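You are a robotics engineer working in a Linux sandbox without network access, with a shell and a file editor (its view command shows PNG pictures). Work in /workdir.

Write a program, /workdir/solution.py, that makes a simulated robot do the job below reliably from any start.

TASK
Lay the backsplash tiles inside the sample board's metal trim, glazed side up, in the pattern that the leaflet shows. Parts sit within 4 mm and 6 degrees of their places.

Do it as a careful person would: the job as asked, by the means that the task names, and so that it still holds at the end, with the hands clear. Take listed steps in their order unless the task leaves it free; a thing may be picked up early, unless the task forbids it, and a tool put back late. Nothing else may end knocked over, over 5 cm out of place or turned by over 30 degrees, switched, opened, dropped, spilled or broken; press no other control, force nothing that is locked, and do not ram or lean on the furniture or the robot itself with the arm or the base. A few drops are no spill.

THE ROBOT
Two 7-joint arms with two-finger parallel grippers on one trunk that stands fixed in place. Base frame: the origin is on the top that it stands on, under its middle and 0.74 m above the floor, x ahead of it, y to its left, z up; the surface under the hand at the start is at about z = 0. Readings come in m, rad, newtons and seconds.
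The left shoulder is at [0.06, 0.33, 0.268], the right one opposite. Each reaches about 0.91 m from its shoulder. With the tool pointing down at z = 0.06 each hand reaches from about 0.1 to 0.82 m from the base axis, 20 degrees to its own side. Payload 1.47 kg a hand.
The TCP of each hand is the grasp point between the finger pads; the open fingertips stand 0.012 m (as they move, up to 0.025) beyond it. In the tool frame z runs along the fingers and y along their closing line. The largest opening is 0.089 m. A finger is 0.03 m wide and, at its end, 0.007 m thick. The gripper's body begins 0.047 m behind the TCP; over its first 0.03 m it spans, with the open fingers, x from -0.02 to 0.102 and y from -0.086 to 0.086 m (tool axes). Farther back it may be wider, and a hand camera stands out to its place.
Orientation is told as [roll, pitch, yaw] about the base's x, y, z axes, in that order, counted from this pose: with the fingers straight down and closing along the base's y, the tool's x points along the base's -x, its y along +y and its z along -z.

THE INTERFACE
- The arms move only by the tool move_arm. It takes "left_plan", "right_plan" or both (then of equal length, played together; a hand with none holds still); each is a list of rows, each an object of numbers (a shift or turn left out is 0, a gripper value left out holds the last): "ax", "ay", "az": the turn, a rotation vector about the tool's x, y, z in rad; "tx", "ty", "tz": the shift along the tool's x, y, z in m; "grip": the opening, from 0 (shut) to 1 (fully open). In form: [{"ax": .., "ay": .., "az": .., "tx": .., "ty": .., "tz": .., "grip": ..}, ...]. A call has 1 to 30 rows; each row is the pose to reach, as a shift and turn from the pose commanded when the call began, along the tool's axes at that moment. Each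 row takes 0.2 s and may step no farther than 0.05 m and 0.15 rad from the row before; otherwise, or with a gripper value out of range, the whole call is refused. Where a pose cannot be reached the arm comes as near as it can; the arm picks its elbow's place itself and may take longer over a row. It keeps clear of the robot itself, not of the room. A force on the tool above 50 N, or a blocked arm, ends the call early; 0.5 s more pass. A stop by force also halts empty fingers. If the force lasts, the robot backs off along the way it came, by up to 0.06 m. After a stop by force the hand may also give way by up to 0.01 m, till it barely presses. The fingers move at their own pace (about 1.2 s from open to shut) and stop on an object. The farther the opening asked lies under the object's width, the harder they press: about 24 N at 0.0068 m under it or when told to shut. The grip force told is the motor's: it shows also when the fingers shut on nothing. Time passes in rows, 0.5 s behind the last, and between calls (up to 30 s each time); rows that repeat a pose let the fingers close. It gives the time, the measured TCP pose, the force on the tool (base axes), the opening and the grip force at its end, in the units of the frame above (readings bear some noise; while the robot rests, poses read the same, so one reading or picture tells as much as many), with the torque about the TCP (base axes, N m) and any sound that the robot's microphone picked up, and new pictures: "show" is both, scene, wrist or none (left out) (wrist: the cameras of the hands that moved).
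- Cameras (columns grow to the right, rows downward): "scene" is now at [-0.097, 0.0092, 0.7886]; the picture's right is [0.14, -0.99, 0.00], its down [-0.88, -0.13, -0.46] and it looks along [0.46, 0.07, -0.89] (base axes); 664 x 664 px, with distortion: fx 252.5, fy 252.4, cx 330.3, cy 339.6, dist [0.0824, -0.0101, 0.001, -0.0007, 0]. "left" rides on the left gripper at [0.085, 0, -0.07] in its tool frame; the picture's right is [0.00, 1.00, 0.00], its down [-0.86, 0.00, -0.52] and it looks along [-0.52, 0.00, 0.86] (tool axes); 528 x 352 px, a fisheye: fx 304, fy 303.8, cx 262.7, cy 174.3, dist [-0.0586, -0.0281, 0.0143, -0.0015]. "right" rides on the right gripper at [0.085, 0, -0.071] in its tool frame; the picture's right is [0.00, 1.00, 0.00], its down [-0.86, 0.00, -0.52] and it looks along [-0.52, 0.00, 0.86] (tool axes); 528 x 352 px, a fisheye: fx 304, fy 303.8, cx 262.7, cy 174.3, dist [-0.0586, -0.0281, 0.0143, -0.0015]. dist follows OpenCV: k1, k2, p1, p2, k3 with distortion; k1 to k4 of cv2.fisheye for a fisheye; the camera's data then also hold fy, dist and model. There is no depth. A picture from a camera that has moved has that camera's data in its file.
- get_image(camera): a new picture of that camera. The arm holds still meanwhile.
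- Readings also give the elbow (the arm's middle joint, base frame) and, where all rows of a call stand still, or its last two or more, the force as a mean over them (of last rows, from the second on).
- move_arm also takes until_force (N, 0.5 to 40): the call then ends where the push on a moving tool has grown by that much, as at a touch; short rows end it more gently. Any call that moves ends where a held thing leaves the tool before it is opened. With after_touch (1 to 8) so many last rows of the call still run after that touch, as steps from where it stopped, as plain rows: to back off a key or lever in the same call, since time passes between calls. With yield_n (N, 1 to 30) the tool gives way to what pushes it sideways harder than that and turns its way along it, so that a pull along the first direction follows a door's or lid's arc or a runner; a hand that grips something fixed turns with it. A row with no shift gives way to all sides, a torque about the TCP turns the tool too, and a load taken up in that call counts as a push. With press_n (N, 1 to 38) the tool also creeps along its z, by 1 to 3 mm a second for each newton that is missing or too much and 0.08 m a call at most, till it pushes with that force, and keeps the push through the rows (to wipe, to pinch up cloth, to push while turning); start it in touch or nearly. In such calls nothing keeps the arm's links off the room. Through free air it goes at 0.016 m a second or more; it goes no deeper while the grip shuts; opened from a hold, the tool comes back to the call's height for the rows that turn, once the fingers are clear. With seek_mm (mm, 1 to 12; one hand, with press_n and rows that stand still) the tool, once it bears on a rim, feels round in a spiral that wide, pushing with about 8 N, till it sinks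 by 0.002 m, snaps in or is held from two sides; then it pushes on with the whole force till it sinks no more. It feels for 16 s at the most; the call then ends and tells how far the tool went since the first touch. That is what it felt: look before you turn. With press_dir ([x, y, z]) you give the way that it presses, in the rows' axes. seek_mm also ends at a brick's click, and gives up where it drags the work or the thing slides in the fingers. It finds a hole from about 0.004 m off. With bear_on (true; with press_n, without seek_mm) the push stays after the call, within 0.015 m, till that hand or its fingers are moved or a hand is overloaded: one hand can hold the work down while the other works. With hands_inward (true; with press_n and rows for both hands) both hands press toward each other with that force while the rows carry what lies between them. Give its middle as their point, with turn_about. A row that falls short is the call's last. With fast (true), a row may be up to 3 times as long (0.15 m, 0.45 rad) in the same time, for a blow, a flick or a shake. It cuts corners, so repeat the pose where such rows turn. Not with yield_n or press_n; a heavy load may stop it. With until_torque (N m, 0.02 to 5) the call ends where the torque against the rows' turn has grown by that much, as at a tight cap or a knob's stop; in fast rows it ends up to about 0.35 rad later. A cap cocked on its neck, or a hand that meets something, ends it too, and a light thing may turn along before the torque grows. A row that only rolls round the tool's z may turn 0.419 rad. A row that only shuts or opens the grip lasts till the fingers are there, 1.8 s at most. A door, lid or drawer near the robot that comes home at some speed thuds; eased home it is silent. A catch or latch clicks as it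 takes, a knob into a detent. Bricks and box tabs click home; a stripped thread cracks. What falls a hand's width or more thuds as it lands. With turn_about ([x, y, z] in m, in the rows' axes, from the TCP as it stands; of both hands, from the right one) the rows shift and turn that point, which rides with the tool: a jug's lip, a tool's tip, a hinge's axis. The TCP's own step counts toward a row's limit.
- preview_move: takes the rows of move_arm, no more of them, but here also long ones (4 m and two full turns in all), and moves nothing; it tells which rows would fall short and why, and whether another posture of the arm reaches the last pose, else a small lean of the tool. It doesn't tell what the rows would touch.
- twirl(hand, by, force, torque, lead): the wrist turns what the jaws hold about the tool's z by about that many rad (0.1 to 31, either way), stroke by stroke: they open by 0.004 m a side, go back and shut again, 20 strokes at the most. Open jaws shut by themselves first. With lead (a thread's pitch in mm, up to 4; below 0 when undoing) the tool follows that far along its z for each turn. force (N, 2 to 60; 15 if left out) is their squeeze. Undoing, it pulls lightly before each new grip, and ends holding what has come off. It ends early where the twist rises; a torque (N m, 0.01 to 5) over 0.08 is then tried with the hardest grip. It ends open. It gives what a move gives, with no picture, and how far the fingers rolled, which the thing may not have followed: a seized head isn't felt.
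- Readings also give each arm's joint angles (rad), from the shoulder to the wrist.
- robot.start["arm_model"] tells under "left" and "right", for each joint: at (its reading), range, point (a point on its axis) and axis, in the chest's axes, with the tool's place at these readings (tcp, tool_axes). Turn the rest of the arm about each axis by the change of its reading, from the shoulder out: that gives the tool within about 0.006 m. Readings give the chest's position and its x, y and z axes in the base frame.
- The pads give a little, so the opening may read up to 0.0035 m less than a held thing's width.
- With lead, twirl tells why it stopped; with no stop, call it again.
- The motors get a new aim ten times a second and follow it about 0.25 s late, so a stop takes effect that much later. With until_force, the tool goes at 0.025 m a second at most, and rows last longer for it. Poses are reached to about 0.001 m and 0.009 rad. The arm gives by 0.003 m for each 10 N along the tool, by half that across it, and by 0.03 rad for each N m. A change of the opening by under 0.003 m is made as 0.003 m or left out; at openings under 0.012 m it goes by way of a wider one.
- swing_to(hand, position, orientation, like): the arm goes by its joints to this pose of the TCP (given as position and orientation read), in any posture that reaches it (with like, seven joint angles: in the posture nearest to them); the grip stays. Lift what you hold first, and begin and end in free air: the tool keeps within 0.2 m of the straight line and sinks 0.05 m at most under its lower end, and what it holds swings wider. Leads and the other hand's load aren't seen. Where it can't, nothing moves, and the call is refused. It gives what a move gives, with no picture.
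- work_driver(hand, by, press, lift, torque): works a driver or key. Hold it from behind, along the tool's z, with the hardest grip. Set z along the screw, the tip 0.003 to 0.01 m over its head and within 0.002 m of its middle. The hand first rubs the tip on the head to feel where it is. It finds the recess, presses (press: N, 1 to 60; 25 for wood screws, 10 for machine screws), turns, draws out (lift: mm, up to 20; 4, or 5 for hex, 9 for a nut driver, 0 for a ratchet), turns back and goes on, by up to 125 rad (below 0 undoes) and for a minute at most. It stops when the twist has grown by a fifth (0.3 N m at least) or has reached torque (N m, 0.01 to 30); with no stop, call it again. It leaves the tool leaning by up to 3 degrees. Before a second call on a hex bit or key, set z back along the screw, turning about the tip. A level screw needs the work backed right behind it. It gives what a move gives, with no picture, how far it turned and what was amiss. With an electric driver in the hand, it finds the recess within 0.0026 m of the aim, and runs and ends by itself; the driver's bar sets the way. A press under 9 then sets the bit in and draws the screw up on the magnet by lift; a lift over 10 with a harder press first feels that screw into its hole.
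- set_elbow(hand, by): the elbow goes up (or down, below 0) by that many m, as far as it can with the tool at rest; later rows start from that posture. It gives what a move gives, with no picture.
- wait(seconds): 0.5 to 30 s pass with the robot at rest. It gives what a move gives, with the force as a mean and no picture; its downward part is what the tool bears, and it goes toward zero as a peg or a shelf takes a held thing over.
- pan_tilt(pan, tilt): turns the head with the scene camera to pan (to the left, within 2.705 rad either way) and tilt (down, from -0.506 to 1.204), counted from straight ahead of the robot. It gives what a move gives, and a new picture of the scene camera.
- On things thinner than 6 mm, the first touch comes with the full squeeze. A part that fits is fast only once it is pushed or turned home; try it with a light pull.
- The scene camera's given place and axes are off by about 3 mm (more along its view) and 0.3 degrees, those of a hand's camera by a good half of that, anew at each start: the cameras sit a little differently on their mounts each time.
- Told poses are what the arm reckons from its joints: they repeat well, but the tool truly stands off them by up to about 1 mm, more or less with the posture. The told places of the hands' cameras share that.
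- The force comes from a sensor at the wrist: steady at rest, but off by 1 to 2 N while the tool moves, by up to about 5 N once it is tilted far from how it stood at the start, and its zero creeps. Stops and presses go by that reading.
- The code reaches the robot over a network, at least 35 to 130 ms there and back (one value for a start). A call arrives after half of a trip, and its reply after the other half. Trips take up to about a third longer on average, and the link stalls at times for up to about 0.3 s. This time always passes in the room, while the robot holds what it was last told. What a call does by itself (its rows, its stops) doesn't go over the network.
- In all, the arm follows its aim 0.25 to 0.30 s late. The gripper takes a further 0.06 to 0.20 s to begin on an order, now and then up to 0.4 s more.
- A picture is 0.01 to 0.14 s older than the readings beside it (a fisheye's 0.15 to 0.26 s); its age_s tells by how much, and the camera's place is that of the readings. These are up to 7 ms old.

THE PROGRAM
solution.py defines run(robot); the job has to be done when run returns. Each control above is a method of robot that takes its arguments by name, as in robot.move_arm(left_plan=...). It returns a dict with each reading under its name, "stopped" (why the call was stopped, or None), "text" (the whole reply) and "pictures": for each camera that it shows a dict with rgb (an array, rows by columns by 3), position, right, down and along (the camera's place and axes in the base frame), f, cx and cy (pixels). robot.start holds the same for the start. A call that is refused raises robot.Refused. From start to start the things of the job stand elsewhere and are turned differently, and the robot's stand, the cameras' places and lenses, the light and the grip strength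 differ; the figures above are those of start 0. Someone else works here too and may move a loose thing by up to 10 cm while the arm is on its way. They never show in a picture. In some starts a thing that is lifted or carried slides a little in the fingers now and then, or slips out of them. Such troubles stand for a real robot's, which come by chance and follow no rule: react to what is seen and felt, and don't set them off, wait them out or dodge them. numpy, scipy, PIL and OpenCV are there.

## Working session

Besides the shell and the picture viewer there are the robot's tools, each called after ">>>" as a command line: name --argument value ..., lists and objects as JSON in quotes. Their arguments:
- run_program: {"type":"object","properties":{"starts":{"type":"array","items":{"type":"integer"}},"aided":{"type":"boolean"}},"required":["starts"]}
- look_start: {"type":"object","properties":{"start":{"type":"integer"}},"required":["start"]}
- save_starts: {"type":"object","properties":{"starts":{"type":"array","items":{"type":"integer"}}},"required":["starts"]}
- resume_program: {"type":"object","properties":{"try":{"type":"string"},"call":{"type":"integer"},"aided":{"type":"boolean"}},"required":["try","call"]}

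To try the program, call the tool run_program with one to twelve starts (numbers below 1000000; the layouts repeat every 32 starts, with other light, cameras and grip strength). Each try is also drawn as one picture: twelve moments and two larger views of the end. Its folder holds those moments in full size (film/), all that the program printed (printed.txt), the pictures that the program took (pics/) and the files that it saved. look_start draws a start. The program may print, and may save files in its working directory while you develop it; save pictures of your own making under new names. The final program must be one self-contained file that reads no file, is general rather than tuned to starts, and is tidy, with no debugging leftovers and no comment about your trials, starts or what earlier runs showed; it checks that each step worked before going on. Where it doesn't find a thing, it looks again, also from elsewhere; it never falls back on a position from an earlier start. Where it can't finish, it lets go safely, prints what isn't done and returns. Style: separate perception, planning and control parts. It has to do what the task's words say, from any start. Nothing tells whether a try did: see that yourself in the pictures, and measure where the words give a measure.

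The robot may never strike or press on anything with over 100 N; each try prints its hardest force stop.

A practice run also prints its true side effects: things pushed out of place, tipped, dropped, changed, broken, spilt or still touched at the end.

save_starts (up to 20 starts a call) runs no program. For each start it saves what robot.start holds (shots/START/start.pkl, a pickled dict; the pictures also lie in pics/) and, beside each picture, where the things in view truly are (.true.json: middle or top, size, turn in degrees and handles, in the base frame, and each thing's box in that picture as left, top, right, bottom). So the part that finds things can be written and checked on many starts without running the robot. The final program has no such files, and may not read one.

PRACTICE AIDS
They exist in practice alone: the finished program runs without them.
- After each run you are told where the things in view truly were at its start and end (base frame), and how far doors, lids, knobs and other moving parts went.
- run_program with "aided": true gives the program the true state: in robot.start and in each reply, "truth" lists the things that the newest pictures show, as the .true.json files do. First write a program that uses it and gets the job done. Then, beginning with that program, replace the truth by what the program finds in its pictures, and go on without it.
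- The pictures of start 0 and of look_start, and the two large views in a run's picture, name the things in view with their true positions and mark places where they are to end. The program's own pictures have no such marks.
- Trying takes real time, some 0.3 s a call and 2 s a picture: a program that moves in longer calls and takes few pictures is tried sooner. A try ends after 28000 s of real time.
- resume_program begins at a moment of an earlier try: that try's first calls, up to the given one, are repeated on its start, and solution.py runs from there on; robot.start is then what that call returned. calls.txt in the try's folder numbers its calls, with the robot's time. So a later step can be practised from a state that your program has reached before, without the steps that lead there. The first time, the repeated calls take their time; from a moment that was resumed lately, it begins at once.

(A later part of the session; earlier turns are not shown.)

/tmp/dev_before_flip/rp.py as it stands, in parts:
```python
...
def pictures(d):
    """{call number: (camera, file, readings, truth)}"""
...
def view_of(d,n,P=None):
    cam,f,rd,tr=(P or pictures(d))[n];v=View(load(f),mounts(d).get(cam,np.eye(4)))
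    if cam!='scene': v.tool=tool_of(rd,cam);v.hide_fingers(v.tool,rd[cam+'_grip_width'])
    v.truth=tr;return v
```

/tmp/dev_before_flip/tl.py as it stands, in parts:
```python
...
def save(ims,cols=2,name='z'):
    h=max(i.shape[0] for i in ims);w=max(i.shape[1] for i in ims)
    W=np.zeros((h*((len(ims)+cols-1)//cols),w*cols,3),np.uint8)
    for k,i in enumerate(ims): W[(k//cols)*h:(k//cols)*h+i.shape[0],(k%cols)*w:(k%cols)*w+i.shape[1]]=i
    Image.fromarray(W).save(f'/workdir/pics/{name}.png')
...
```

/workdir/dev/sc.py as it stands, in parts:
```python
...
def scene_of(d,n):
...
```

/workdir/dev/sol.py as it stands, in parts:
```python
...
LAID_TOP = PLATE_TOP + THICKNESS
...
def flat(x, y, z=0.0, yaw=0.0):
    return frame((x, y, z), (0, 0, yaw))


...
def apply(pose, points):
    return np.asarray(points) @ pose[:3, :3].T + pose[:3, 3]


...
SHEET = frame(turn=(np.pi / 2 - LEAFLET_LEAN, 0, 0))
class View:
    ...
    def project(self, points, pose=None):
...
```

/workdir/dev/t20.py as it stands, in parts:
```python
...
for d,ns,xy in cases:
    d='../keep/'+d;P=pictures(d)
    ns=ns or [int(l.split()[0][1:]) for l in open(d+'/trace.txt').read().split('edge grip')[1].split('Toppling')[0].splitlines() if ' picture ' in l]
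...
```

>>> run_program --starts '[16,17,18,19,20,21,22,23]'

```text
start 16: the program ran to its end; ended at 459 s after 340 calls; force stops 0; side effects: none; picture: runs/018_start16/film.png
truly, at the start (base frame, m): tile sample board middle [0.349, 0.0, 0.015], turned -90.0 degrees; angled tile middle [0.29, -0.283, 0.006], turned -171.0 degrees; angled tile middle [0.52, 0.296, 0.006], turned -94.0 degrees; liner tile middle [0.327, -0.44, 0.006], turned -99.0 degrees; mini subway tile middle [0.236, 0.242, 0.006], turned -53.0 degrees; mini subway tile middle [0.18, -0.226, 0.006], turned 85.0 degrees; flower tile middle [0.515, -0.071, 0.006], turned -118.0 degrees; mini subway tile middle [0.519, 0.148, 0.006], turned -157.0 degrees; mini subway tile middle [0.525, -0.198, 0.006], turned 176.0 degrees; liner tile middle [0.504, 0.501, 0.006], turned 177.0 degrees; angled tile middle [0.427, -0.293, 0.006], turned -165.0 degrees; angled tile middle [0.35, 0.357, 0.006], turned -107.0 degrees; leaflet middle [0.679, -0.02, 0.133], turned -90.0 degrees
truly, at the end (base frame, m): tile sample board middle [0.349, 0.0, 0.015], turned -90.0 degrees; angled tile middle [0.329, 0.126, 0.026], turned -90.0 degrees; angled tile middle [0.329, -0.126, 0.026], turned -90.0 degrees; liner tile middle [0.355, -0.086, 0.026], turned -90.0 degrees; mini subway tile middle [0.405, -0.024, 0.026], turned 0.0 degrees; mini subway tile middle [0.33, -0.049, 0.026], turned 90.0 degrees; flower tile middle [0.354, 0.002, 0.026], turned -91.0 degrees; mini subway tile middle [0.38, 0.052, 0.026], turned -90.0 degrees; mini subway tile middle [0.304, 0.026, 0.026], turned -180.0 degrees; liner tile middle [0.355, 0.089, 0.026], turned 90.0 degrees; angled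 tile middle [0.38, 0.126, 0.026], turned 90.0 degrees; angled tile middle [0.381, -0.125, 0.026], turned 90.0 degrees
All tiles are laid.
{'carry': 14, 'drag': 1, 'turn_over': 0, 'topple': 0, 'set_down': 0, 'lose': 2, 'review': 0, 'check_board': 1, 'feels_laid': 0} blocked 0 stops 18

start 17: the program ran to its end; ended at 440 s after 312 calls; force stops 0; side effects: none; picture: runs/018_start17/film.png
truly, at the start (base frame, m): tile sample board middle [0.254, 0.049, 0.015], turned 0.0 degrees; angled tile middle [0.239, -0.181, 0.006], turned -44.0 degrees; angled tile middle [0.541, 0.303, 0.006], turned 61.0 degrees; liner tile middle [0.482, -0.374, 0.006], turned 124.0 degrees; mini subway tile middle [0.307, 0.205, 0.006], turned -88.0 degrees; mini subway tile middle [0.364, -0.179, 0.006], turned -15.0 degrees; flower tile middle [0.491, 0.119, 0.006], turned 19.0 degrees; mini subway tile middle [0.257, 0.467, 0.006], turned -4.0 degrees; mini subway tile middle [0.505, -0.067, 0.006], turned -171.0 degrees; liner tile middle [0.51, 0.497, 0.006], turned 171.0 degrees; angled tile middle [0.513, -0.244, 0.006], turned 18.0 degrees; angled tile middle [0.389, 0.351, 0.006], turned 74.0 degrees; leaflet middle [0.675, -0.012, 0.133], turned -88.0 degrees
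truly, at the end (base frame, m): tile sample board middle [0.254, 0.049, 0.015], turned 0.0 degrees; angled tile middle [0.129, 0.03, 0.026], turned 0.0 degrees; angled tile middle [0.38, 0.028, 0.026], turned 0.0 degrees; liner tile middle [0.34, 0.055, 0.026], turned 180.0 degrees; mini subway tile middle [0.203, 0.081, 0.026], turned 180.0 degrees; mini subway tile middle [0.228, 0.004, 0.026], turned -91.0 degrees; flower tile middle [0.253, 0.055, 0.026], turned 0.0 degrees; mini subway tile middle [0.278, 0.105, 0.026], turned -90.0 degrees; mini subway tile middle [0.303, 0.029, 0.026], turned 180.0 degrees; liner tile middle [0.166, 0.055, 0.026], turned 0.0 degrees; angled tile middle [0.129, 0.08, 0.026], turned -180.0 degrees; angled tile middle [0.38, 0.079, 0.026], turned -180.0 degrees
All tiles are laid.
{'carry': 12, 'drag': 1, 'turn_over': 0, 'topple': 0, 'set_down': 0, 'lose': 1, 'review': 0, 'check_board': 1, 'feels_laid': 0} blocked 1 stops 15

start 18: the program ran to its end; ended at 424 s after 320 calls; force stops 0; side effects: none; picture: runs/018_start18/film.png
truly, at the start (base frame, m): tile sample board middle [0.219, -0.043, 0.015], turned -97.0 degrees; angled tile middle [0.188, -0.334, 0.006], turned -152.0 degrees; angled tile middle [0.506, 0.41, 0.006], turned 74.0 degrees; liner tile middle [0.39, -0.319, 0.006], turned -168.0 degrees; mini subway tile middle [0.292, 0.216, 0.006], turned -82.0 degrees; mini subway tile middle [0.29, -0.578, 0.006], turned 93.0 degrees; flower tile middle [0.408, -0.071, 0.006], turned 12.0 degrees; mini subway tile middle [0.498, 0.103, 0.006], turned -141.0 degrees; mini subway tile middle [0.512, -0.208, 0.006], turned 30.0 degrees; liner tile middle [0.311, 0.39, 0.006],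 turned -171.0 degrees; angled tile middle [0.488, -0.429, 0.006], turned -43.0 degrees; angled tile middle [0.223, 0.336, 0.006], turned -15.0 degrees; leaflet middle [0.679, -0.035, 0.133], turned -90.0 degrees
truly, at the end (base frame, m): tile sample board middle [0.219, -0.043, 0.015], turned -96.0 degrees; angled tile middle [0.235, -0.169, 0.026], turned 84.0 degrees; angled tile middle [0.265, 0.079, 0.026], turned 84.0 degrees; liner tile middle [0.215, -0.129, 0.026], turned -97.0 degrees; mini subway tile middle [0.256, 0.005, 0.026], turned -97.0 degrees; mini subway tile middle [0.195, -0.089, 0.026], turned -97.0 degrees; flower tile middle [0.223, -0.042, 0.026], turned -6.0 degrees; mini subway tile middle [0.177, -0.011, 0.026], turned 174.0 degrees; mini subway tile middle [0.273, -0.073, 0.026], turned -6.0 degrees; liner tile middle [0.235, 0.046, 0.026], turned 83.0 degrees; angled tile middle [0.184, -0.165, 0.026], turned -97.0 degrees; angled tile middle [0.213, 0.085, 0.026], turned -97.0 degrees
All tiles are laid.
{'carry': 11, 'drag': 2, 'turn_over': 0, 'topple': 0, 'set_down': 0, 'lose': 0, 'review': 0, 'check_board': 1, 'feels_laid': 0} blocked 0 stops 23

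start 19: the program ran to its end; ended at 527 s after 364 calls; force stops 0; side effects: none; picture: runs/018_start19/film.png
truly, at the start (base frame, m): tile sample board middle [0.346, -0.019, 0.015], turned -90.0 degrees; angled tile middle [0.309, -0.248, 0.006], turned -83.0 degrees; angled tile middle [0.559, 0.335, 0.006], turned -71.0 degrees; liner tile middle [0.556, -0.368, 0.006], turned -91.0 degrees; mini subway tile middle [0.218, 0.243, 0.006], turned -114.0 degrees; mini subway tile middle [0.298, -0.328, 0.006], turned -94.0 degrees; flower tile middle [0.513, 0.069, 0.006], turned 36.0 degrees; mini subway tile middle [0.391, 0.253, 0.006], turned -107.0 degrees; mini subway tile middle [0.184, -0.399, 0.006], turned 166.0 degrees; liner tile middle [0.365, 0.527, 0.006], turned 139.0 degrees; angled tile middle [0.511, -0.131, 0.006], turned -10.0 degrees; angled tile middle [0.351, 0.355, 0.006], turned -60.0 degrees; leaflet middle [0.671, 0.041, 0.133], turned -90.0 degrees
truly, at the end (base frame, m): tile sample board middle [0.346, -0.019, 0.015], turned -90.0 degrees; angled tile middle [0.379, -0.144, 0.026], turned 90.0 degrees; angled tile middle [0.327, -0.145, 0.026], turned -90.0 degrees; liner tile middle [0.352, 0.07, 0.026], turned -90.0 degrees; mini subway tile middle [0.403, -0.042, 0.026], turned -179.0 degrees; mini subway tile middle [0.301, 0.007, 0.026], turned 0.0 degrees; flower tile middle [0.352, -0.017, 0.026], turned 2.0 degrees; mini subway tile middle [0.377, 0.033, 0.026], turned -89.0 degrees; mini subway tile middle [0.328, -0.068, 0.026], turned -89.0 degrees; liner tile middle [0.353, -0.105, 0.026], turned 91.0 degrees; angled tile middle [0.377, 0.107, 0.026], turned 90.0 degrees; angled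 tile middle [0.325, 0.107, 0.026], turned -90.0 degrees
All tiles are laid.
{'carry': 13, 'drag': 2, 'turn_over': 1, 'topple': 0, 'set_down': 1, 'lose': 2, 'review': 0, 'check_board': 1, 'feels_laid': 0} blocked 0 stops 22

start 20: the program ran to its end; ended at 450 s after 335 calls; force stops 0; side effects: none; picture: runs/018_start20/film.png
truly, at the start (base frame, m): tile sample board middle [0.351, 0.205, 0.015], turned -87.0 degrees; angled tile middle [0.117, 0.037, 0.006], turned 132.0 degrees; angled tile middle [0.429, 0.562, 0.006], turned -50.0 degrees; liner tile middle [0.453, -0.32, 0.006], turned 46.0 degrees; mini subway tile middle [0.179, 0.379, 0.006], turned -153.0 degrees; mini subway tile middle [0.411, -0.062, 0.006], turned 9.0 degrees; flower tile middle [0.52, 0.16, 0.006], turned -47.0 degrees; mini subway tile middle [0.565, 0.432, 0.006], turned 60.0 degrees; mini subway tile middle [0.588, -0.211, 0.006], turned 50.0 degrees; liner tile middle [0.201, 0.509, 0.006], turned 60.0 degrees; angled tile middle [0.125, -0.165, 0.006], turned 53.0 degrees; angled tile middle [0.446, 0.732, 0.006], turned -100.0 degrees; leaflet middle [0.676, 0.14, 0.133], turned -88.0 degrees
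truly, at the end (base frame, m): tile sample board middle [0.351, 0.205, 0.015], turned -87.0 degrees; angled tile middle [0.388, 0.082, 0.026], turned 92.0 degrees; angled tile middle [0.377, 0.332, 0.026], turned 93.0 degrees; liner tile middle [0.361, 0.12, 0.026], turned 92.0 degrees; mini subway tile middle [0.334, 0.156, 0.026], turned 92.0 degrees; mini subway tile middle [0.38, 0.259, 0.026], turned 93.0 degrees; flower tile middle [0.356, 0.207, 0.026], turned -87.0 degrees; mini subway tile middle [0.305, 0.229, 0.026], turned 2.0 degrees; mini subway tile middle [0.409, 0.184, 0.026], turned -178.0 degrees; liner tile middle [0.353, 0.295, 0.026], turned -87.0 degrees; angled tile middle [0.336, 0.079, 0.026], turned -87.0 degrees; angled tile middle [0.325, 0.33, 0.026], turned -87.0 degrees
All tiles are laid.
{'carry': 12, 'drag': 2, 'turn_over': 0, 'topple': 0, 'set_down': 1, 'lose': 0, 'review': 0, 'check_board': 1, 'feels_laid': 0} blocked 0 stops 22

start 21: the program ran to its end; ended at 492 s after 354 calls; force stops 0; side effects: none; picture: runs/018_start21/film.png
truly, at the start (base frame, m): tile sample board middle [0.303, -0.118, 0.015], turned -105.0 degrees; angled tile middle [0.209, -0.403, 0.006], turned -128.0 degrees; angled tile middle [0.453, 0.156, 0.006], turned -21.0 degrees; liner tile middle [0.456, -0.519, 0.006], turned -85.0 degrees; mini subway tile middle [0.266, 0.139, 0.006], turned 110.0 degrees; mini subway tile middle [0.418, -0.637, 0.006], turned 142.0 degrees; flower tile middle [0.497, -0.017, 0.006], turned 17.0 degrees; mini subway tile middle [0.306, 0.397, 0.006], turned 29.0 degrees; mini subway tile middle [0.336, -0.437, 0.006], turned 177.0 degrees; liner tile middle [0.573, 0.319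, 0.006], turned -24.0 degrees; angled tile middle [0.554, -0.427, 0.006], turned -92.0 degrees; angled tile middle [0.297, 0.241, 0.006], turned -89.0 degrees; leaflet middle [0.649, -0.104, 0.133], turned -88.0 degrees
truly, at the end (base frame, m): tile sample board middle [0.303, -0.118, 0.015], turned -105.0 degrees; angled tile middle [0.301, -0.246, 0.026], turned 75.0 degrees; angled tile middle [0.367, -0.004, 0.026], turned 75.0 degrees; liner tile middle [0.286, -0.201, 0.026], turned -105.0 degrees; mini subway tile middle [0.348, -0.077, 0.026], turned 75.0 degrees; mini subway tile middle [0.352, -0.155, 0.026], turned 165.0 degrees; flower tile middle [0.308, -0.118, 0.026], turned -15.0 degrees; mini subway tile middle [0.274, -0.159, 0.026], turned -105.0 degrees; mini subway tile middle [0.267, -0.08, 0.026], turned 165.0 degrees; liner tile middle [0.332, -0.033, 0.026], turned -105.0 degrees; angled tile middle [0.252, -0.233, 0.026], turned -105.0 degrees; angled tile middle [0.317, 0.009, 0.026], turned -105.0 degrees
All tiles are laid.
{'carry': 13, 'drag': 2, 'turn_over': 0, 'topple': 0, 'set_down': 0, 'lose': 2, 'review': 0, 'check_board': 1, 'feels_laid': 0} blocked 0 stops 19

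start 22: the program ran to its end; ended at 410 s after 285 calls; force stops 0; side effects: none; picture: runs/018_start22/film.png
truly, at the start (base frame, m): tile sample board middle [0.27, 0.013, 0.015], turned 178.0 degrees; angled tile middle [0.257, -0.154, 0.006], turned -87.0 degrees; angled tile middle [0.565, 0.469, 0.006], turned -2.0 degrees; liner tile middle [0.598, -0.337, 0.006], turned -127.0 degrees; mini subway tile middle [0.292, 0.354, 0.006], turned 110.0 degrees; mini subway tile middle [0.36, -0.351, 0.006], turned -106.0 degrees; flower tile middle [0.463, 0.203, 0.006], turned -85.0 degrees; mini subway tile middle [0.543, 0.363, 0.006], turned -94.0 degrees; mini subway tile middle [0.44, -0.19, 0.006], turned 16.0 degrees; liner tile middle [0.299, 0.212, 0.006], turned -144.0 degrees; angled tile middle [0.252, -0.251, 0.006], turned 101.0 degrees; angled tile middle [0.335, 0.632, 0.006], turned -114.0 degrees; leaflet middle [0.643, 0.012, 0.133], turned -84.0 degrees
truly, at the end (base frame, m): tile sample board middle [0.27, 0.013, 0.015], turned 178.0 degrees; angled tile middle [0.397, 0.03, 0.026], turned 178.0 degrees; angled tile middle [0.145, 0.037, 0.026], turned 179.0 degrees; liner tile middle [0.184, 0.01, 0.026], turned -2.0 degrees; mini subway tile middle [0.246, -0.043, 0.026], turned 88.0 degrees; mini subway tile middle [0.298, 0.057, 0.026], turned -92.0 degrees; flower tile middle [0.272, 0.007, 0.026], turned -92.0 degrees; mini subway tile middle [0.222, 0.034, 0.026], turned 178.0 degrees; mini subway tile middle [0.321, -0.02, 0.026], turned -2.0 degrees; liner tile middle [0.359, 0.005, 0.026], turned 178.0 degrees; angled tile middle [0.395, -0.022, 0.026], turned -2.0 degrees; angled tile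 middle [0.144, -0.016, 0.026], turned -2.0 degrees
All tiles are laid.
{'carry': 11, 'drag': 0, 'turn_over': 0, 'topple': 0, 'set_down': 0, 'lose': 0, 'review': 0, 'check_board': 1, 'feels_laid': 0} blocked 0 stops 11

start 23: the program ran to its end; ended at 430 s after 325 calls; force stops 0; side effects: none; picture: runs/018_start23/film.png
truly, at the start (base frame, m): tile sample board middle [0.349, -0.1, 0.015], turned -90.0 degrees; angled tile middle [0.077, -0.13, 0.006], turned -25.0 degrees; angled tile middle [0.514, 0.279, 0.006], turned 20.0 degrees; liner tile middle [0.16, -0.49, 0.006], turned 5.0 degrees; mini subway tile middle [0.395, 0.132, 0.006], turned -103.0 degrees; mini subway tile middle [0.431, -0.562, 0.006], turned -46.0 degrees; flower tile middle [0.507, -0.037, 0.006], turned 78.0 degrees; mini subway tile middle [0.517, 0.125, 0.006], turned 168.0 degrees; mini subway tile middle [0.298, -0.351, 0.006], turned -44.0 degrees; liner tile middle [0.38, 0.29, 0.006], turned 80.0 degrees; angled tile middle [0.501, -0.363, 0.006], turned -35.0 degrees; angled tile middle [0.228, 0.268, 0.006], turned 90.0 degrees; leaflet middle [0.677, -0.1, 0.133], turned -90.0 degrees
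truly, at the end (base frame, m): tile sample board middle [0.349, -0.1, 0.015], turned -90.0 degrees; angled tile middle [0.381, -0.226, 0.026], turned 90.0 degrees; angled tile middle [0.381, 0.026, 0.026], turned 90.0 degrees; liner tile middle [0.356, -0.186, 0.026], turned 90.0 degrees; mini subway tile middle [0.38, -0.049, 0.026], turned -90.0 degrees; mini subway tile middle [0.33, -0.148, 0.026], turned 90.0 degrees; flower tile middle [0.356, -0.099, 0.026], turned 90.0 degrees; mini subway tile middle [0.304, -0.074, 0.026], turned -180.0 degrees; mini subway tile middle [0.406, -0.124, 0.026], turned 0.0 degrees; liner tile middle [0.354, -0.011, 0.026], turned 90.0 degrees; angled tile middle [0.329, -0.226, 0.026], turned -90.0 degrees; angled tile middle [0.329, 0.026, 0.026], turned -90.0 degrees
All tiles are laid.
{'carry': 11, 'drag': 0, 'turn_over': 0, 'topple': 0, 'set_down': 0, 'lose': 0, 'review': 0, 'check_board': 1, 'feels_laid': 0} blocked 2 stops 13
```

```bash
cd /workdir; mkdir -p keep/r18; for s in 16 17 18 19 20 21 22 23; do cp -r runs/018_start$s keep/r18/$s; done; cp -r dev keep/dev_r18; ls runs/018_start16 runs/018_start16/film; ls dev; df -h . | tail -1
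```

```text
runs/018_start16:
calls.txt
film
film.png
log.json
pics
printed.txt
solution.py
start.pkl
trace.txt

runs/018_start16/film:
00_0s.png
01_21s.png
02_47s.png
03_65s.png
04_90s.png
05_113s.png
06_145s.png
07_180s.png
08_227s.png
09_315s.png
10_391s.png
11_459s.png
base.py
build.sh
cam.py
col.py
e1.py
e2.py
ed.py
gd.py
j.py
kin.py
looks.py
mp.py
p1_model.py
p2a_core.py
p2b_find.py
p2c_close.py
p3a_paths.py
p3b_steps.py
p4a_arm.py
p4b_job.py
rp.py
sc.py
sheet.py
sol.py
sw.py
t1.py
t10.py
t11.py
t12.py
t13.py
t14.py
t15.py
t16.py
t17.py
t18.py
t2.py
t20.py
t21.py
t3.py
t4.py
t5.py
t6.py
t7.py
t8.py
t9.py
tl.py
tr.py
truth.py
x_flip.py
x_gather.py
x_log.py
x_near.py
x_prev.py
/dev/vda        252G  4.2G   77G   6% /
```

View /workdir/runs/018_start19/film.png

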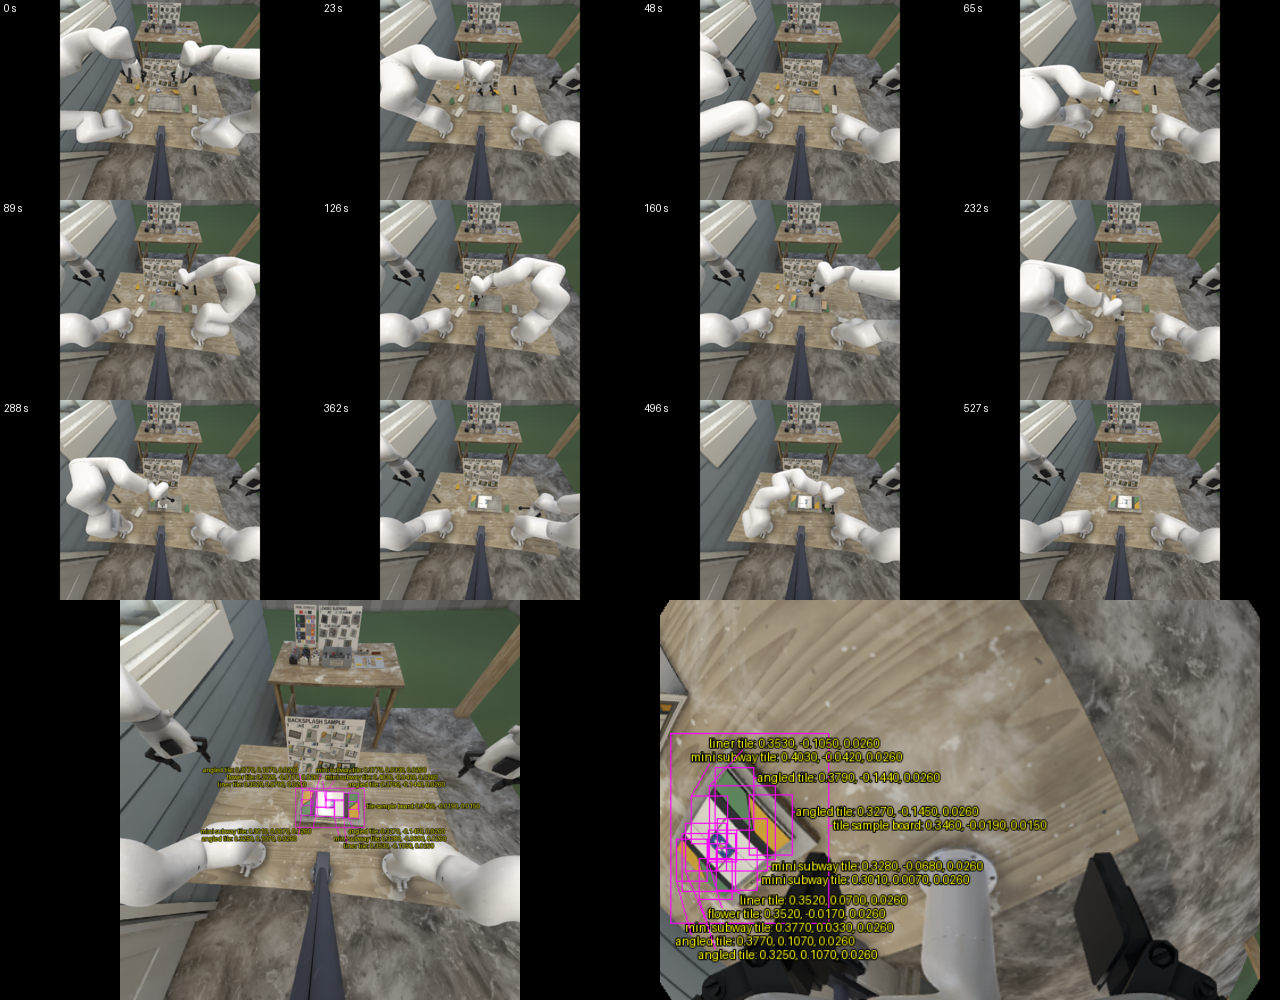

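```bash
cd /workdir/dev; cat > chk.py <<'E'
"""chk.py rXX : per run, the leaflet's plan (rectified) beside the finished board (rectified)"""
import sys,os
from sc import *
ims=[]
for s in sorted(os.listdir('../keep/'+sys.argv[1]),key=int):
    d=f'../keep/{sys.argv[1]}/{s}';P=pictures(d);sc=scene_of(d,10**6)
    def rect(v,pose,x0,y0,x1,y1,w,h):
        X,Y=np.meshgrid(np.linspace(x0,x1,w),np.linspace(y1,y0,h));px=v.project(apply(pose,np.dstack([X,Y,0*X]))).astype(np.float32)
        return cv2.remap(v.rgb,px,None,cv2.INTER_CUBIC).clip(0,255).astype(np.uint8)
    n=[k for k in P if P[k][0]=='scene'][2];a=rect(view_of(d,n,P),sc.leaflet@SHEET,-.21,0,.21,.3,300,210)
    last=sorted(P)[-2:];b=[rect(view_of(d,k,P),sc.board@flat(0,0,LAID_TOP),x-.09,-.11,x+.09,.11,172,210) for k,x in zip(last,(-.09,.09))]
    im=np.hstack([a,*b]);cv2.putText(im,s,(4,20),0,0.7,(255,0,0),2);ims.append(im)
save(ims,2)
E
python3 chk.py r18; grep -n -E "^ ?(fill|carry|drag|turn_over)|lose|choose_tiles|take_over|set_down" ../keep/r18/19/trace.txt | cut -c1-220 | tail -32
```

```text
35: carry left Carry left green(349.9 355.6 12.0 | -60.28 t0.0)q0.88 hold(0.0 -16.0 18.6 | 90.00 t0.0) o0.063 c0.00 to(325.5 105.2 32.0 | -89.60 t0.0) slot 0
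58:fill 1
60: carry right Carry right yellow(509.5 -133.5 12.0 | -9.99 t0.0)q0.92 hold(0.0 -16.0 18.6 | -90.00 t0.0) o0.063 c0.00 to(374.9 106.8 32.0 | 90.39 t0.0) slot 1
84:fill 2
85: carry right Carry right liner(552.4 -367.8 12.0 | 88.67 t0.0)q0.90 hold(0.0 0.0 20.7 | -90.00 t0.0) o0.038 c0.00 to(350.3 68.7 32.0 | 90.44 t0.0) slot 2
109:fill 3
110: carry right Carry right white(297.2 -328.8 12.0 | 85.51 t0.0)q0.95 hold(0.0 0.0 18.6 | -90.00 t0.0) o0.063 c0.00 to(376.6 31.0 32.0 | 90.36 t0.0) slot 3
120:   lose white(298.3 -328.3 12.0 | 85.84 t0.0)q0.95 [ 0.3459 -0.1066  0.0584]
125:     choose_tiles  -> [white face down(335.1 -224.3 21.2 | 84.21 t11.3)q0.82]
127: drag right Drag right white face down(335.1 -224.3 21.2 | 84.21 t11.3)q0.82 touch(336.6 -224.5 45.4 | 110.86 t0.0) by [ 0.1226 -0.0244]
139: turn_over right Turnover right white face down(451.2 -244.7 12.0 | 80.13 t0.0)q0.82 hold(0.0 18.0 15.1 | -90.00 t0.0)
146:  take_over left right white face down(451.2 -244.1 12.0 | 80.11 t0.0)q0.82 (17.7 -0.0 14.7 | -90.00 t0.0)
150:   set_down left white(451.2 -244.1 12.0 | 80.11 t0.0)q0.82 (-17.4 -0.2 15.1 | -90.00 t0.1) (180.0 27.5 12.0 | 170.11 t0.0)
153: carry left Carry left white(390.0 252.9 12.0 | 72.60 t0.0)q0.96 hold(0.0 0.0 18.6 | -90.00 t0.0) o0.063 c0.00 to(376.6 31.0 32.0 | 90.36 t0.0) slot 3
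178:fill 4
179: carry left Carry left white(179.6 28.5 12.0 | 169.99 t0.0)q0.82 hold(0.0 0.0 18.6 | 90.00 t0.0) o0.063 c0.00 to(300.9 6.8 32.0 | -179.79 t0.0) slot 4
203:fill 5
204: carry left Carry left flower(511.1 71.4 12.0 | 37.08 t0.0)q0.93 hold(0.0 0.0 18.6 | -90.00 t0.0) o0.063 c0.00 to(350.5 -17.9 32.0 | 0.31 t0.0) slot 5
229:fill 6
231: carry right Carry right white(216.9 244.7 12.0 | 65.79 t0.0)q0.89 hold(0.0 -24.0 18.6 | 90.00 t0.0) o0.063 c0.36 to(401.4 -42.4 32.0 | 0.27 t0.0) slot 6
255:fill 7
256: drag right Drag right white(184.2 -399.1 12.0 | 165.66 t0.0)q0.90 touch(189.7 -403.0 37.2 | 60.60 t23.7) by [ 0.0665 -0.0444]
271: carry right Carry right white(247.6 -441.5 12.0 | 163.01 t0.0)q0.90 hold(0.0 0.0 18.6 | 90.00 t0.0) o0.063 c0.00 to(326.4 -69.7 32.0 | -89.58 t0.0) slot 7
296:fill 8
297: carry left Carry left liner(364.1 522.3 12.0 | 138.22 t0.0)q0.86 hold(0.0 0.0 20.7 | -90.00 t0.0) o0.038 c0.00 to(351.3 -106.2 32.0 | 90.39 t0.0) slot 8
322:fill 9
323: carry left Carry left yellow(557.1 335.4 12.0 | -71.61 t0.0)q0.92 hold(0.0 -16.0 18.6 | 90.00 t0.0) o0.063 c0.00 to(325.9 -143.8 32.0 | -89.75 t0.0) slot 9
331:   lose yellow(557.5 333.9 12.0 | -71.44 t0.0)q0.92 [0.5452 0.3086 0.0588]
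336:     choose_tiles  -> [yellow(555.1 337.8 12.0 | -66.36 t0.0)q0.90]
338: carry left Carry left yellow(555.1 337.8 12.0 | -66.36 t0.0)q0.90 hold(0.0 -26.0 18.6 | 90.00 t0.0) o0.063 c0.15 to(325.9 -143.8 32.0 | -89.75 t0.0) slot 9
362:fill 10
363: carry left Carry left green(307.6 -247.7 12.0 | -83.60 t0.0)q0.87 hold(0.0 -16.0 18.6 | -90.00 t0.0) o0.063 c0.00 to(377.9 -143.5 32.0 | 90.38 t0.0) slot 10
```

View /workdir/pics/z.png

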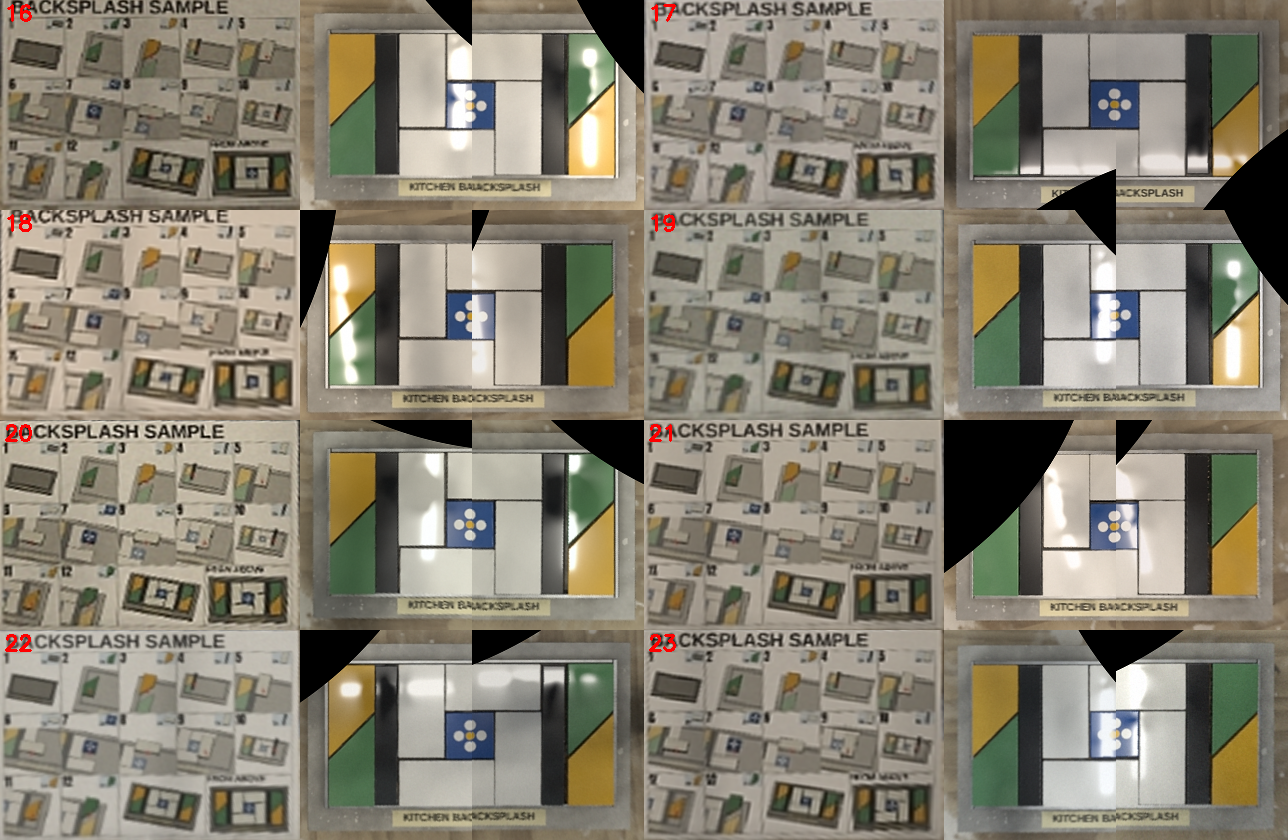

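```bash
cd /workdir/keep/r18; for s in 16 17 18 20 21 23; do echo "== $s"; grep -n -E "drag |lose|refute|choose_tiles|set_down|after \[a|preview|REFUSED|swing_to|move_board|None" $s/trace.txt | tail -n +2 | cut -c1-230; done
```

```text
== 16
2:#4 swing_to right [1.388, -0.611, -0.822, 2.182, -0.442, 1.417, -2.405] -> [-0.583, -0.609, -0.012, 2.293, -0.009, 1.459, 0.009] 3.5s time_s: 9.0 left_position: [0.3077, 0.4996, 0.33] left_orien
33:choose_tiles  -> [white(526.7 -198.2 12.0 | 176.19 t0.0)q0.97, white(181.1 -227.9 12.0 | 84.95 t0.0)q0.96, white(234.9 239.5 12.0 | 127.06 t0.0)q0.96, green(349.6 354.5 12.0 | -106.47 t0.0)q0.94, yellow(429.1 -293.2 12.0 | -163
44:   lose green(290.1 -284.2 12.0 | -171.10 t0.0)q0.89 [ 0.314  -0.0787  0.0606]
49:     choose_tiles  -> [green(306.2 -181.1 32.1 | -137.65 t21.6)q0.56]
233: drag right Drag right white(181.1 -227.9 12.0 | 84.95 t0.0)q0.96 touch(184.0 -226.9 37.3 | 129.73 t20.0) by [0.065 0.   ]
239:  #217 stop: None [0.2006, -0.2256, 0.037] F [-2.5, 0.6, 5.8] T [-0.01, -0.02, -0.02] w 0.0 []
240:  #218 stop: None [0.2154, -0.2275, 0.0369] F [-2.6, 1.7, 5.9] T [0.05, 0.05, 0.01] w 0.0 []
241:  #219 stop: None [0.2301, -0.2293, 0.0369] F [-2.3, -0.8, 5.9] T [-0.05, -0.09, -0.01] w 0.0 []
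242:  #220 stop: None [0.2456, -0.2294, 0.0368] F [-2.1, 0.6, 5.2] T [0.03, -0.04, -0.04] w 0.0 []
334:   lose green(349.0 356.7 12.0 | -106.93 t0.0)q0.94 [0.3517 0.3181 0.0594]
339:     choose_tiles  -> [green(348.5 354.7 12.0 | -106.80 t0.0)q0.79]
== 17
2:#4 swing_to right [0.93, -0.335, -0.276, 2.15, -0.093, 1.314, -2.45] -> [-0.572, -0.611, -0.019, 2.293, -0.012, 1.459, 0.016] 3.5s time_s: 9.5 left_position: [0.3076, 0.4992, 0.33] left_orien
32:choose_tiles  -> [white(364.7 -179.4 12.0 | 165.11 t0.0)q0.98, flower(492.0 118.0 12.0 | 18.61 t0.0)q0.97, liner(483.0 -375.4 12.0 | 124.38 t0.0)q0.96, white(307.3 204.7 12.0 | 92.35 t0.0)q0.96, white(258.1 466.6 12.0 | 176.31 
67:   lose yellow(512.8 -244.8 12.0 | 18.38 t0.0)q0.92 [0.164  0.0442 0.0597]
72:     choose_tiles  -> [yellow(185.2 19.8 38.8 | 159.38 t9.3)q0.83]
74: drag left Drag left yellow(185.2 19.8 38.8 | 159.38 t9.3)q0.83 touch(186.5 31.7 61.3 | 22.91 t0.0) by [0.0141 0.0141]
81:  #68 stop: None [0.2014, 0.045, 0.0567] F [-0.4, -1.0, 5.0] T [-0.02, 0.12, -0.02] w 0.0 []
107:   neighbour 0 0.4,-1.1,0.1 -> None
282:   entry [ 1.2 -1.5] after [array([0.8, 0.6, 7.8])]
== 18
2:#4 swing_to right [1.395, -0.593, -0.829, 2.171, -0.429, 1.414, -2.409] -> [-0.576, -0.613, -0.016, 2.293, -0.012, 1.461, 0.012] 3.5s time_s: 9.3 left_position: [0.3076, 0.4992, 0.33] left_orien
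33:choose_tiles  -> [white(510.8 -208.2 12.0 | 30.04 t0.0)q0.98, white(289.2 -576.3 12.0 | 93.00 t0.0)q0.97, white(291.1 217.7 12.0 | 98.19 t0.0)q0.96, liner(387.4 -318.4 12.0 | 11.51 t0.0)q0.95, yellow(487.0 -428.5 12.0 | -44.27 
35: drag left Drag left green(223.1 336.1 12.0 | -14.43 t0.0)q0.80 touch(224.4 324.0 37.3 | 87.93 t19.1) by [0.    0.155]
43:  #38 stop: None [0.2237, 0.3613, 0.0363] F [0.3, -2.8, 5.6] T [-0.04, 0.03, 0.02] w 0.0 []
44:  #39 stop: None [0.2211, 0.4014, 0.0363] F [-0.1, -3.0, 8.5] T [-0.08, 0.05, 0.08] w 0.0 []
45:  #40 stop: None [0.2187, 0.4399, 0.0365] F [0.7, -2.7, 5.7] T [-0.07, 0.01, -0.01] w 0.0 []
46:  #41 stop: None [0.218, 0.4789, 0.0363] F [1.2, -2.8, 6.1] T [-0.15, -0.01, 0.01] w 0.0 []
304: drag right Drag right green(187.1 -332.8 12.0 | -152.03 t0.0)q0.87 touch(181.6 -325.2 40.6 | 2.36 t28.6) by [0.11 0.  ]
311:  #280 stop: None [0.199, -0.3261, 0.0403] F [-0.4, 0.1, 6.1] T [0.06, 0.05, -0.03] w 0.0 []
312:  #281 stop: None [0.2136, -0.3263, 0.0401] F [-0.4, 1.5, 6.4] T [0.06, 0.01, 0.01] w 0.0 []
313:  #282 stop: None [0.2287, -0.3265, 0.0398] F [-2.4, -0.6, 4.8] T [0.02, 0.04, -0.01] w 0.0 []
314:  #283 stop: None [0.2474, -0.326, 0.0391] F [-2.2, 0.3, 4.7] T [0.03, 0.03, -0.01] w 0.0 []
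315:  #284 stop: None [0.2632, -0.3263, 0.0385] F [-1.5, 0.3, 3.7] T [0.03, 0.0, -0.01] w 0.0 []
316:  #285 stop: None [0.2796, -0.3264, 0.0377] F [-2.3, 0.4, 4.8] T [0.02, 0.01, 0.0] w 0.0 []
== 20
2:#4 swing_to right [0.145, 0.246, 0.48, 1.431, -0.113, 1.494, -2.522] -> [-0.597, -0.607, -0.003, 2.292, 0.0, 1.461, 0.0] 3.6s time_s: 9.4 left_position: [0.3078, 0.4996, 0.3301] left_ori
33:choose_tiles  -> [white(590.6 -212.7 12.0 | 49.98 t0.0)q0.97, white(565.2 430.0 12.0 | 60.55 t0.0)q0.97, white(178.2 378.7 12.0 | 26.84 t0.0)q0.96, white(409.6 -63.3 12.0 | 9.21 t0.0)q0.96, liner(455.9 -323.5 12.0 | 46.12 t0.0)
58: carry left Carry left yellow(428.6 560.0 12.0 | -49.94 t0.0)q0.92 hold(0.0 -16.0 18.6 | 90.00 t0.0) o0.063 c0.00 to(390.0 487.5 12.0 | 40.06 t0.0) slot None
65:   set_down left yellow(429.1 560.3 12.0 | -50.54 t0.0)q0.92 (16.0 -0.0 18.6 | 90.00 t0.0) (390.0 487.5 12.0 | 40.06 t0.0)
221: drag left Drag left white(178.2 378.7 12.0 | 26.84 t0.0)q0.96 touch(176.0 379.4 40.6 | 23.10 t28.2) by [0.   0.14]
227:  #209 stop: None [0.174, 0.4016, 0.0403] F [-1.3, -3.8, 9.1] T [-0.11, -0.06, 0.03] w 0.0 []
228:  #210 stop: None [0.1724, 0.4251, 0.0401] F [1.2, -0.4, 3.7] T [-0.07, -0.11, 0.04] w 0.0 []
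229:  #211 stop: None [0.1701, 0.4468, 0.0395] F [0.3, -2.0, 5.4] T [-0.08, -0.11, 0.02] w 0.0 []
230:  #212 stop: None [0.1693, 0.47, 0.039] F [-1.7, -2.2, 8.9] T [-0.02, -0.13, 0.03] w 0.0 []
231:  #213 stop: None [0.1674, 0.4919, 0.0382] F [0.6, -2.2, 5.1] T [-0.06, -0.06, -0.01] w 0.0 []
232:  #214 stop: None [0.1661, 0.5159, 0.0376] F [-0.6, -0.9, 4.1] T [-0.01, -0.1, -0.01] w 0.0 []
289: drag right Drag right yellow(126.2 -167.5 12.0 | 52.93 t0.0)q0.94 touch(139.0 -170.1 37.4 | 153.67 t15.1) by [0.0354 0.0354]
296:  #273 stop: None [0.1497, -0.1592, 0.0364] F [-3.4, -1.8, 7.5] T [-0.08, 0.04, -0.05] w 0.0 []
297:  #274 stop: None [0.1623, -0.1471, 0.0363] F [-2.9, -0.2, 6.4] T [-0.01, 0.11, -0.01] w 0.0 []
298:  #275 stop: None [0.1725, -0.1378, 0.0363] F [-3.0, -0.7, 6.6] T [0.07, 0.16, 0.01] w 0.0 []
== 21
2:#4 swing_to right [1.218, -0.543, -0.908, 2.112, -0.426, 1.4, -2.676] -> [-0.583, -0.607, -0.014, 2.292, -0.005, 1.459, 0.009] 3.8s time_s: 9.4 left_position: [0.3079, 0.4993, 0.3299] left_ori
20:#17 swing_to left [-2.993, 0.737, 2.635, 2.281, -0.328, 1.529, 0.368] -> [-0.586, -0.616, -0.012, 2.299, -0.003, 1.456, 0.007] 4.2s time_s: 34.7 left_position: [0.3074, 0.4991, 0.3299] left_or
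35:choose_tiles  -> [white(336.7 -435.3 12.0 | 176.02 t0.0)q0.97, white(267.1 138.8 12.0 | 110.03 t0.0)q0.96, white(417.9 -635.3 12.0 | 142.12 t0.0)q0.96, liner(573.5 318.3 12.0 | 155.73 t0.0)q0.94, white(306.2 398.1 12.0 | 29.18 
135:   neighbour 0 -1.0,-1.3,-0.2 -> None
145:   refute white(305.9 396.2 12.0 | 28.90 t0.0)q0.94
146:    lose white(305.9 396.2 12.0 | 28.90 t0.0)q0.94 [0.3059 0.3962 0.012 ]
151:      choose_tiles  -> [white(225.4 436.0 12.0 | 29.37 t0.0)q0.97]
183:   refute flower(501.6 -31.6 12.0 | 92.79 t0.0)q0.58
184:    lose flower(501.6 -31.6 12.0 | 92.79 t0.0)q0.58 [ 0.5016 -0.0316  0.012 ]
189:      choose_tiles  -> [flower(497.6 -17.4 12.0 | 17.20 t0.0)q0.71]
242: drag left Drag left white(225.4 436.0 12.0 | 29.37 t0.0)q0.97 touch(226.4 434.7 37.2 | 122.15 t9.7) by [ 0.0343 -0.0068]
248:  #222 stop: None [0.2428, 0.4321, 0.0366] F [-3.3, 1.6, 7.3] T [-0.05, 0.02, 0.0] w 0.0 []
249:  #223 stop: None [0.2589, 0.4267, 0.0365] F [-0.8, 1.5, 5.6] T [-0.07, -0.02, -0.01] w 0.0 []
333: drag right Drag right green(209.7 -402.1 12.0 | -129.09 t0.0)q0.83 touch(202.9 -399.8 37.3 | 63.93 t20.7) by [ 0.0566 -0.0566]
341:  #313 stop: None [0.216, -0.414, 0.0369] F [1.8, 1.3, 3.8] T [0.03, 0.07, 0.02] w 0.0 []
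342:  #314 stop: None [0.228, -0.4267, 0.0367] F [1.8, 1.4, 3.6] T [0.05, 0.09, 0.01] w 0.0 []
343:  #315 stop: None [0.2405, -0.4403, 0.0368] F [-0.6, 1.2, 4.7] T [0.04, 0.05, -0.01] w 0.0 []
344:  #316 stop: None [0.2527, -0.4539, 0.0368] F [-0.7, 2.2, 7.6] T [0.04, 0.16, -0.01] w 0.0 []
384: laid 5 -1.7,-1.8,0.0 -> None
== 23
2:#4 swing_to right [-0.986, -0.639, 0.714, 2.243, 0.408, 1.421, 2.702] -> [-0.572, -0.614, -0.023, 2.297, -0.01, 1.456, 0.01] 3.8s time_s: 9.3 left_position: [0.3076, 0.4996, 0.33] left_orien
20:#17 swing_to left [-2.967, 0.742, 2.63, 2.271, -0.344, 1.545, 0.389] -> [-0.583, -0.613, -0.014, 2.295, -0.007, 1.459, 0.01] 4.2s time_s: 33.9 left_position: [0.3071, 0.4991, 0.33] left_orie
34:choose_tiles  -> [white(398.6 132.2 12.0 | 76.74 t0.0)q0.97, white(299.2 -352.1 12.0 | 136.21 t0.0)q0.97, white(429.9 -561.1 12.0 | 134.65 t0.0)q0.96, flower(508.6 -38.7 12.0 | 78.82 t0.0)q0.94, yellow(501.6 -364.9 12.0 | -35.1
138:   neighbour 0 -0.5,-1.2,0.1 -> None
287:   entry [1.5 2.1] after [array([-0.4,  0.6, 11.9])]
293:   entry [-1.8  2.4] after [array([ 1.5,  2.2, 13.7])]
```

```bash
cd /workdir/keep/r15; for s in 4 1 5; do echo "== $s"; grep -n -E "^fill|after \[a|set_down|lose|carry" $s/trace.txt | cut -c1-120 | grep -B2 -A1 "after" | cut -c1-110; done; sed -n 276,290p ../r18/17/trace.txt | cut -c1-200;  sed -n 280,300p ../r18/23/trace.txt | cut -c1-200
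```

```text
== 4
131: carry right Carry right liner(433.4 -211.8 22.8 | 115.22 t14.3)q0.75 hold(0.0 -30.0 20.7 | -90.00 t0.0) o
137: carry right Carry right liner(432.4 -209.7 24.1 | 113.99 t9.9)q0.75 hold(0.0 15.0 20.7 | -90.00 t0.0) o0.
155:   entry [ 2.7 -1.5] after [array([1.9, 0.7, 8.1])]
161:   entry [ 2.7 -2.1] after [array([ 2.8, -0.5,  9.6])]
167:   entry [3.  2.4] after [array([ 3. , -1.5,  9.5])]
173:   entry [ 3.  -2.7] after [array([2.3, 2.6, 8.7])]
179:   entry [3.3 1.5] after [array([ 2.8, -2.8,  9.5])]
193:fill 3
--
310:fill 7
311: carry left Carry left white(227.7 -339.0 12.0 | 66.75 t0.0)q0.94 hold(0.0 -24.0 18.6 | -90.00 t0.0) o0.06
329:   entry [ 1.2 -1.2] after [array([ 1.5,  1. , 10.6])]
335:   entry [ 1.5 -1.8] after [array([ 1.1, -1.3, 11. ])]
341:   entry [ 1.5 -1.8] after [array([ 1.9, -1.7, 11.1])]
347:   entry [1.5 1.5] after [array([ 1.7, -2.2, 11. ])]
363:fill 8
== 1
59:fill 1
60: carry left Carry left yellow(447.3 239.1 12.0 | 170.15 t0.0)q0.92 hold(0.0 -16.0 18.6 | -90.00 t0.0) o0.06
76:   entry [-1.2  0. ] after [array([ 0.5,  0.6, 13.6])]
82:   entry [-1.2  1.8] after [array([-1.5, -0.8, 12.1])]
88:   entry [ 1.5 -1.2] after [array([-1. ,  1.6, 11.6])]
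94:   entry [-2.4  1.8] after [array([ 1.5, -1.2, 14.7])]
100:   entry [-0.3  3.3] after [array([-2.2,  1.8, 11.8])]
113:fill 2
== 5
236:fill 8
237: carry left Carry left liner(411.1 503.9 12.0 | 78.67 t0.0)q0.87 hold(0.0 0.0 20.7 | -90.00 t0.0) o0.038 c
253:   entry [ 1.8 -1.8] after [array([1.7, 0.3, 7.7])]
259:   entry [1.8 1.8] after [array([ 1.1, -1.8,  8.1])]
265:   entry [1.8 1.8] after [array([2.4, 1.4, 7.8])]
271:   entry [1.8 2.7] after [array([1.8, 1. , 7.3])]
277:   entry [ 2.1 -1.8] after [array([2. , 3.5, 8.5])]
282:   set_down left liner(412.4 501.0 12.0 | 78.23 t0.0)q0.87 (-1.2 0.1 20.5 | -89.81 t0.0) (412.4 501.0 12.0
   entry [0.9 0. ] after []
   settle 4 [-0.1  0.6  0.2][ 0.  -0.1  0.3] -> [ 0.1 -0.1 -0.2][-0.3  0.2  0. ]
   #242 stop: stopped in row 6 (right hand): the force on the tool changed by as much as was asked; the commanded pose now lies on the row's line, as far along as the tool got [0.3427, 0.0545, 0.0611]
   #244 picture right t 350.3
   refit_held . liner (342.8 54.2 51.7 | 179.93 t0.2) -> (342.8 54.3 51.4 | 179.96 t0.2)
   refit_board  -> (254.4 53.6 0.0 | -0.08 t0.0)
   entry [ 1.2 -1.5] after [array([0.8, 0.6, 7.8])]
   settle 0 [-0.4  0.3 -0.2][ 0.3 -0.  -0. ] -> [-0.4  0.3 -0.2][ 0.3 -0.  -0. ]
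  -> [(-0.8 -0.0 21.6 | -89.97 t0.0), True]
  seat right liner(481.4 -375.5 12.0 | 124.52 t0.0)q0.96 (-0.8 -0.0 21.6 | -89.97 t0.0) 8
   #247 picture right t 353.4
   refit_held . liner (343.1 52.0 36.9 | 179.96 t0.3) -> (342.8 51.9 36.7 | 179.98 t0.3)
   refit_board  -> (254.2 53.3 0.0 | -0.07 t0.0)
   settle 5 [-1.4  2.7 -0. ][-0.2  0.1 -0. ] -> [-0.3 -0.2 -0.1][-0.  -0.   0.2]
   #256 stop: stopped in row 6 (right hand): the force on the tool changed by as much as was asked; the commanded pose now lies on the row's line, as far along as the tool got [0.3403, 0.0538, 0.0565]
   refit_board  -> (355.4 -100.7 0.0 | -90.22 t0.0)
   entry [-0.3  1.8] after []
   settle 3 [ 0.6 -0.6 -0.1][ 0.2  0.4 -0.3] -> [ 0.2 -0.2 -0.5][ 0.3 -0.  -0.3]
   #264 stop: stopped in row 4 (right hand): the force on the tool changed by as much as was asked; the commanded pose now lies on the row's line, as far along as the tool got [0.313, -0.2255, 0.0617]
   #266 picture right t 357.2
   refit_held . yellow (330.0 -227.7 55.5 | -91.01 t0.9) -> (330.3 -227.4 55.2 | -90.17 t0.9)
   refit_board  -> (355.5 -100.6 0.0 | -90.25 t0.0)
   entry [1.5 2.1] after [array([-0.4,  0.6, 11.9])]
   settle 4 [ 0.2  0.1 -0.9][-0.2  0.1  0. ] -> [ 0.2  0.1 -0.2][-0.2 -0.2 -0.1]
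   #272 stop: stopped in row 3 (right hand): the force on the tool changed by as much as was asked; the commanded pose now lies on the row's line, as far along as the tool got [0.314, -0.2273, 0.0635]
   #274 picture right t 364.2
   refit_held . yellow (331.0 -226.9 57.7 | -90.23 t0.4) -> (330.4 -227.4 57.2 | -90.65 t0.4)
   refit_board  -> (355.4 -100.6 0.0 | -90.27 t0.0)
   entry [-1.8  2.4] after [array([ 1.5,  2.2, 13.7])]
   settle 0 [ 0.2 -0.2 -0.3][ 0.3 -0.1 -0.1] -> [ 0.2 -0.2 -0.3][ 0.3 -0.1 -0.1]
  -> [(17.0 -0.4 18.4 | 88.61 t0.0), True]
  seat right yellow(501.0 -365.0 12.0 | -35.35 t0.0)q0.94 (17.0 -0.4 18.4 | 88.61 t0.0) 9
   #277 picture right t 367.3
   refit_held . yellow (332.0 -223.6 37.3 | -90.13 t0.4) -> (331.9 -224.2 36.8 | -90.20 t0.4)
   refit_board  -> (355.6 -101.0 0.0 | -90.27 t0.0)
   settle 2 [ 3.6 -2.5  0.6][-0.2 -0.3 -0.1] -> [ 1.1 -0.5 -0.8][ 0.2  0.1 -0.2]
```

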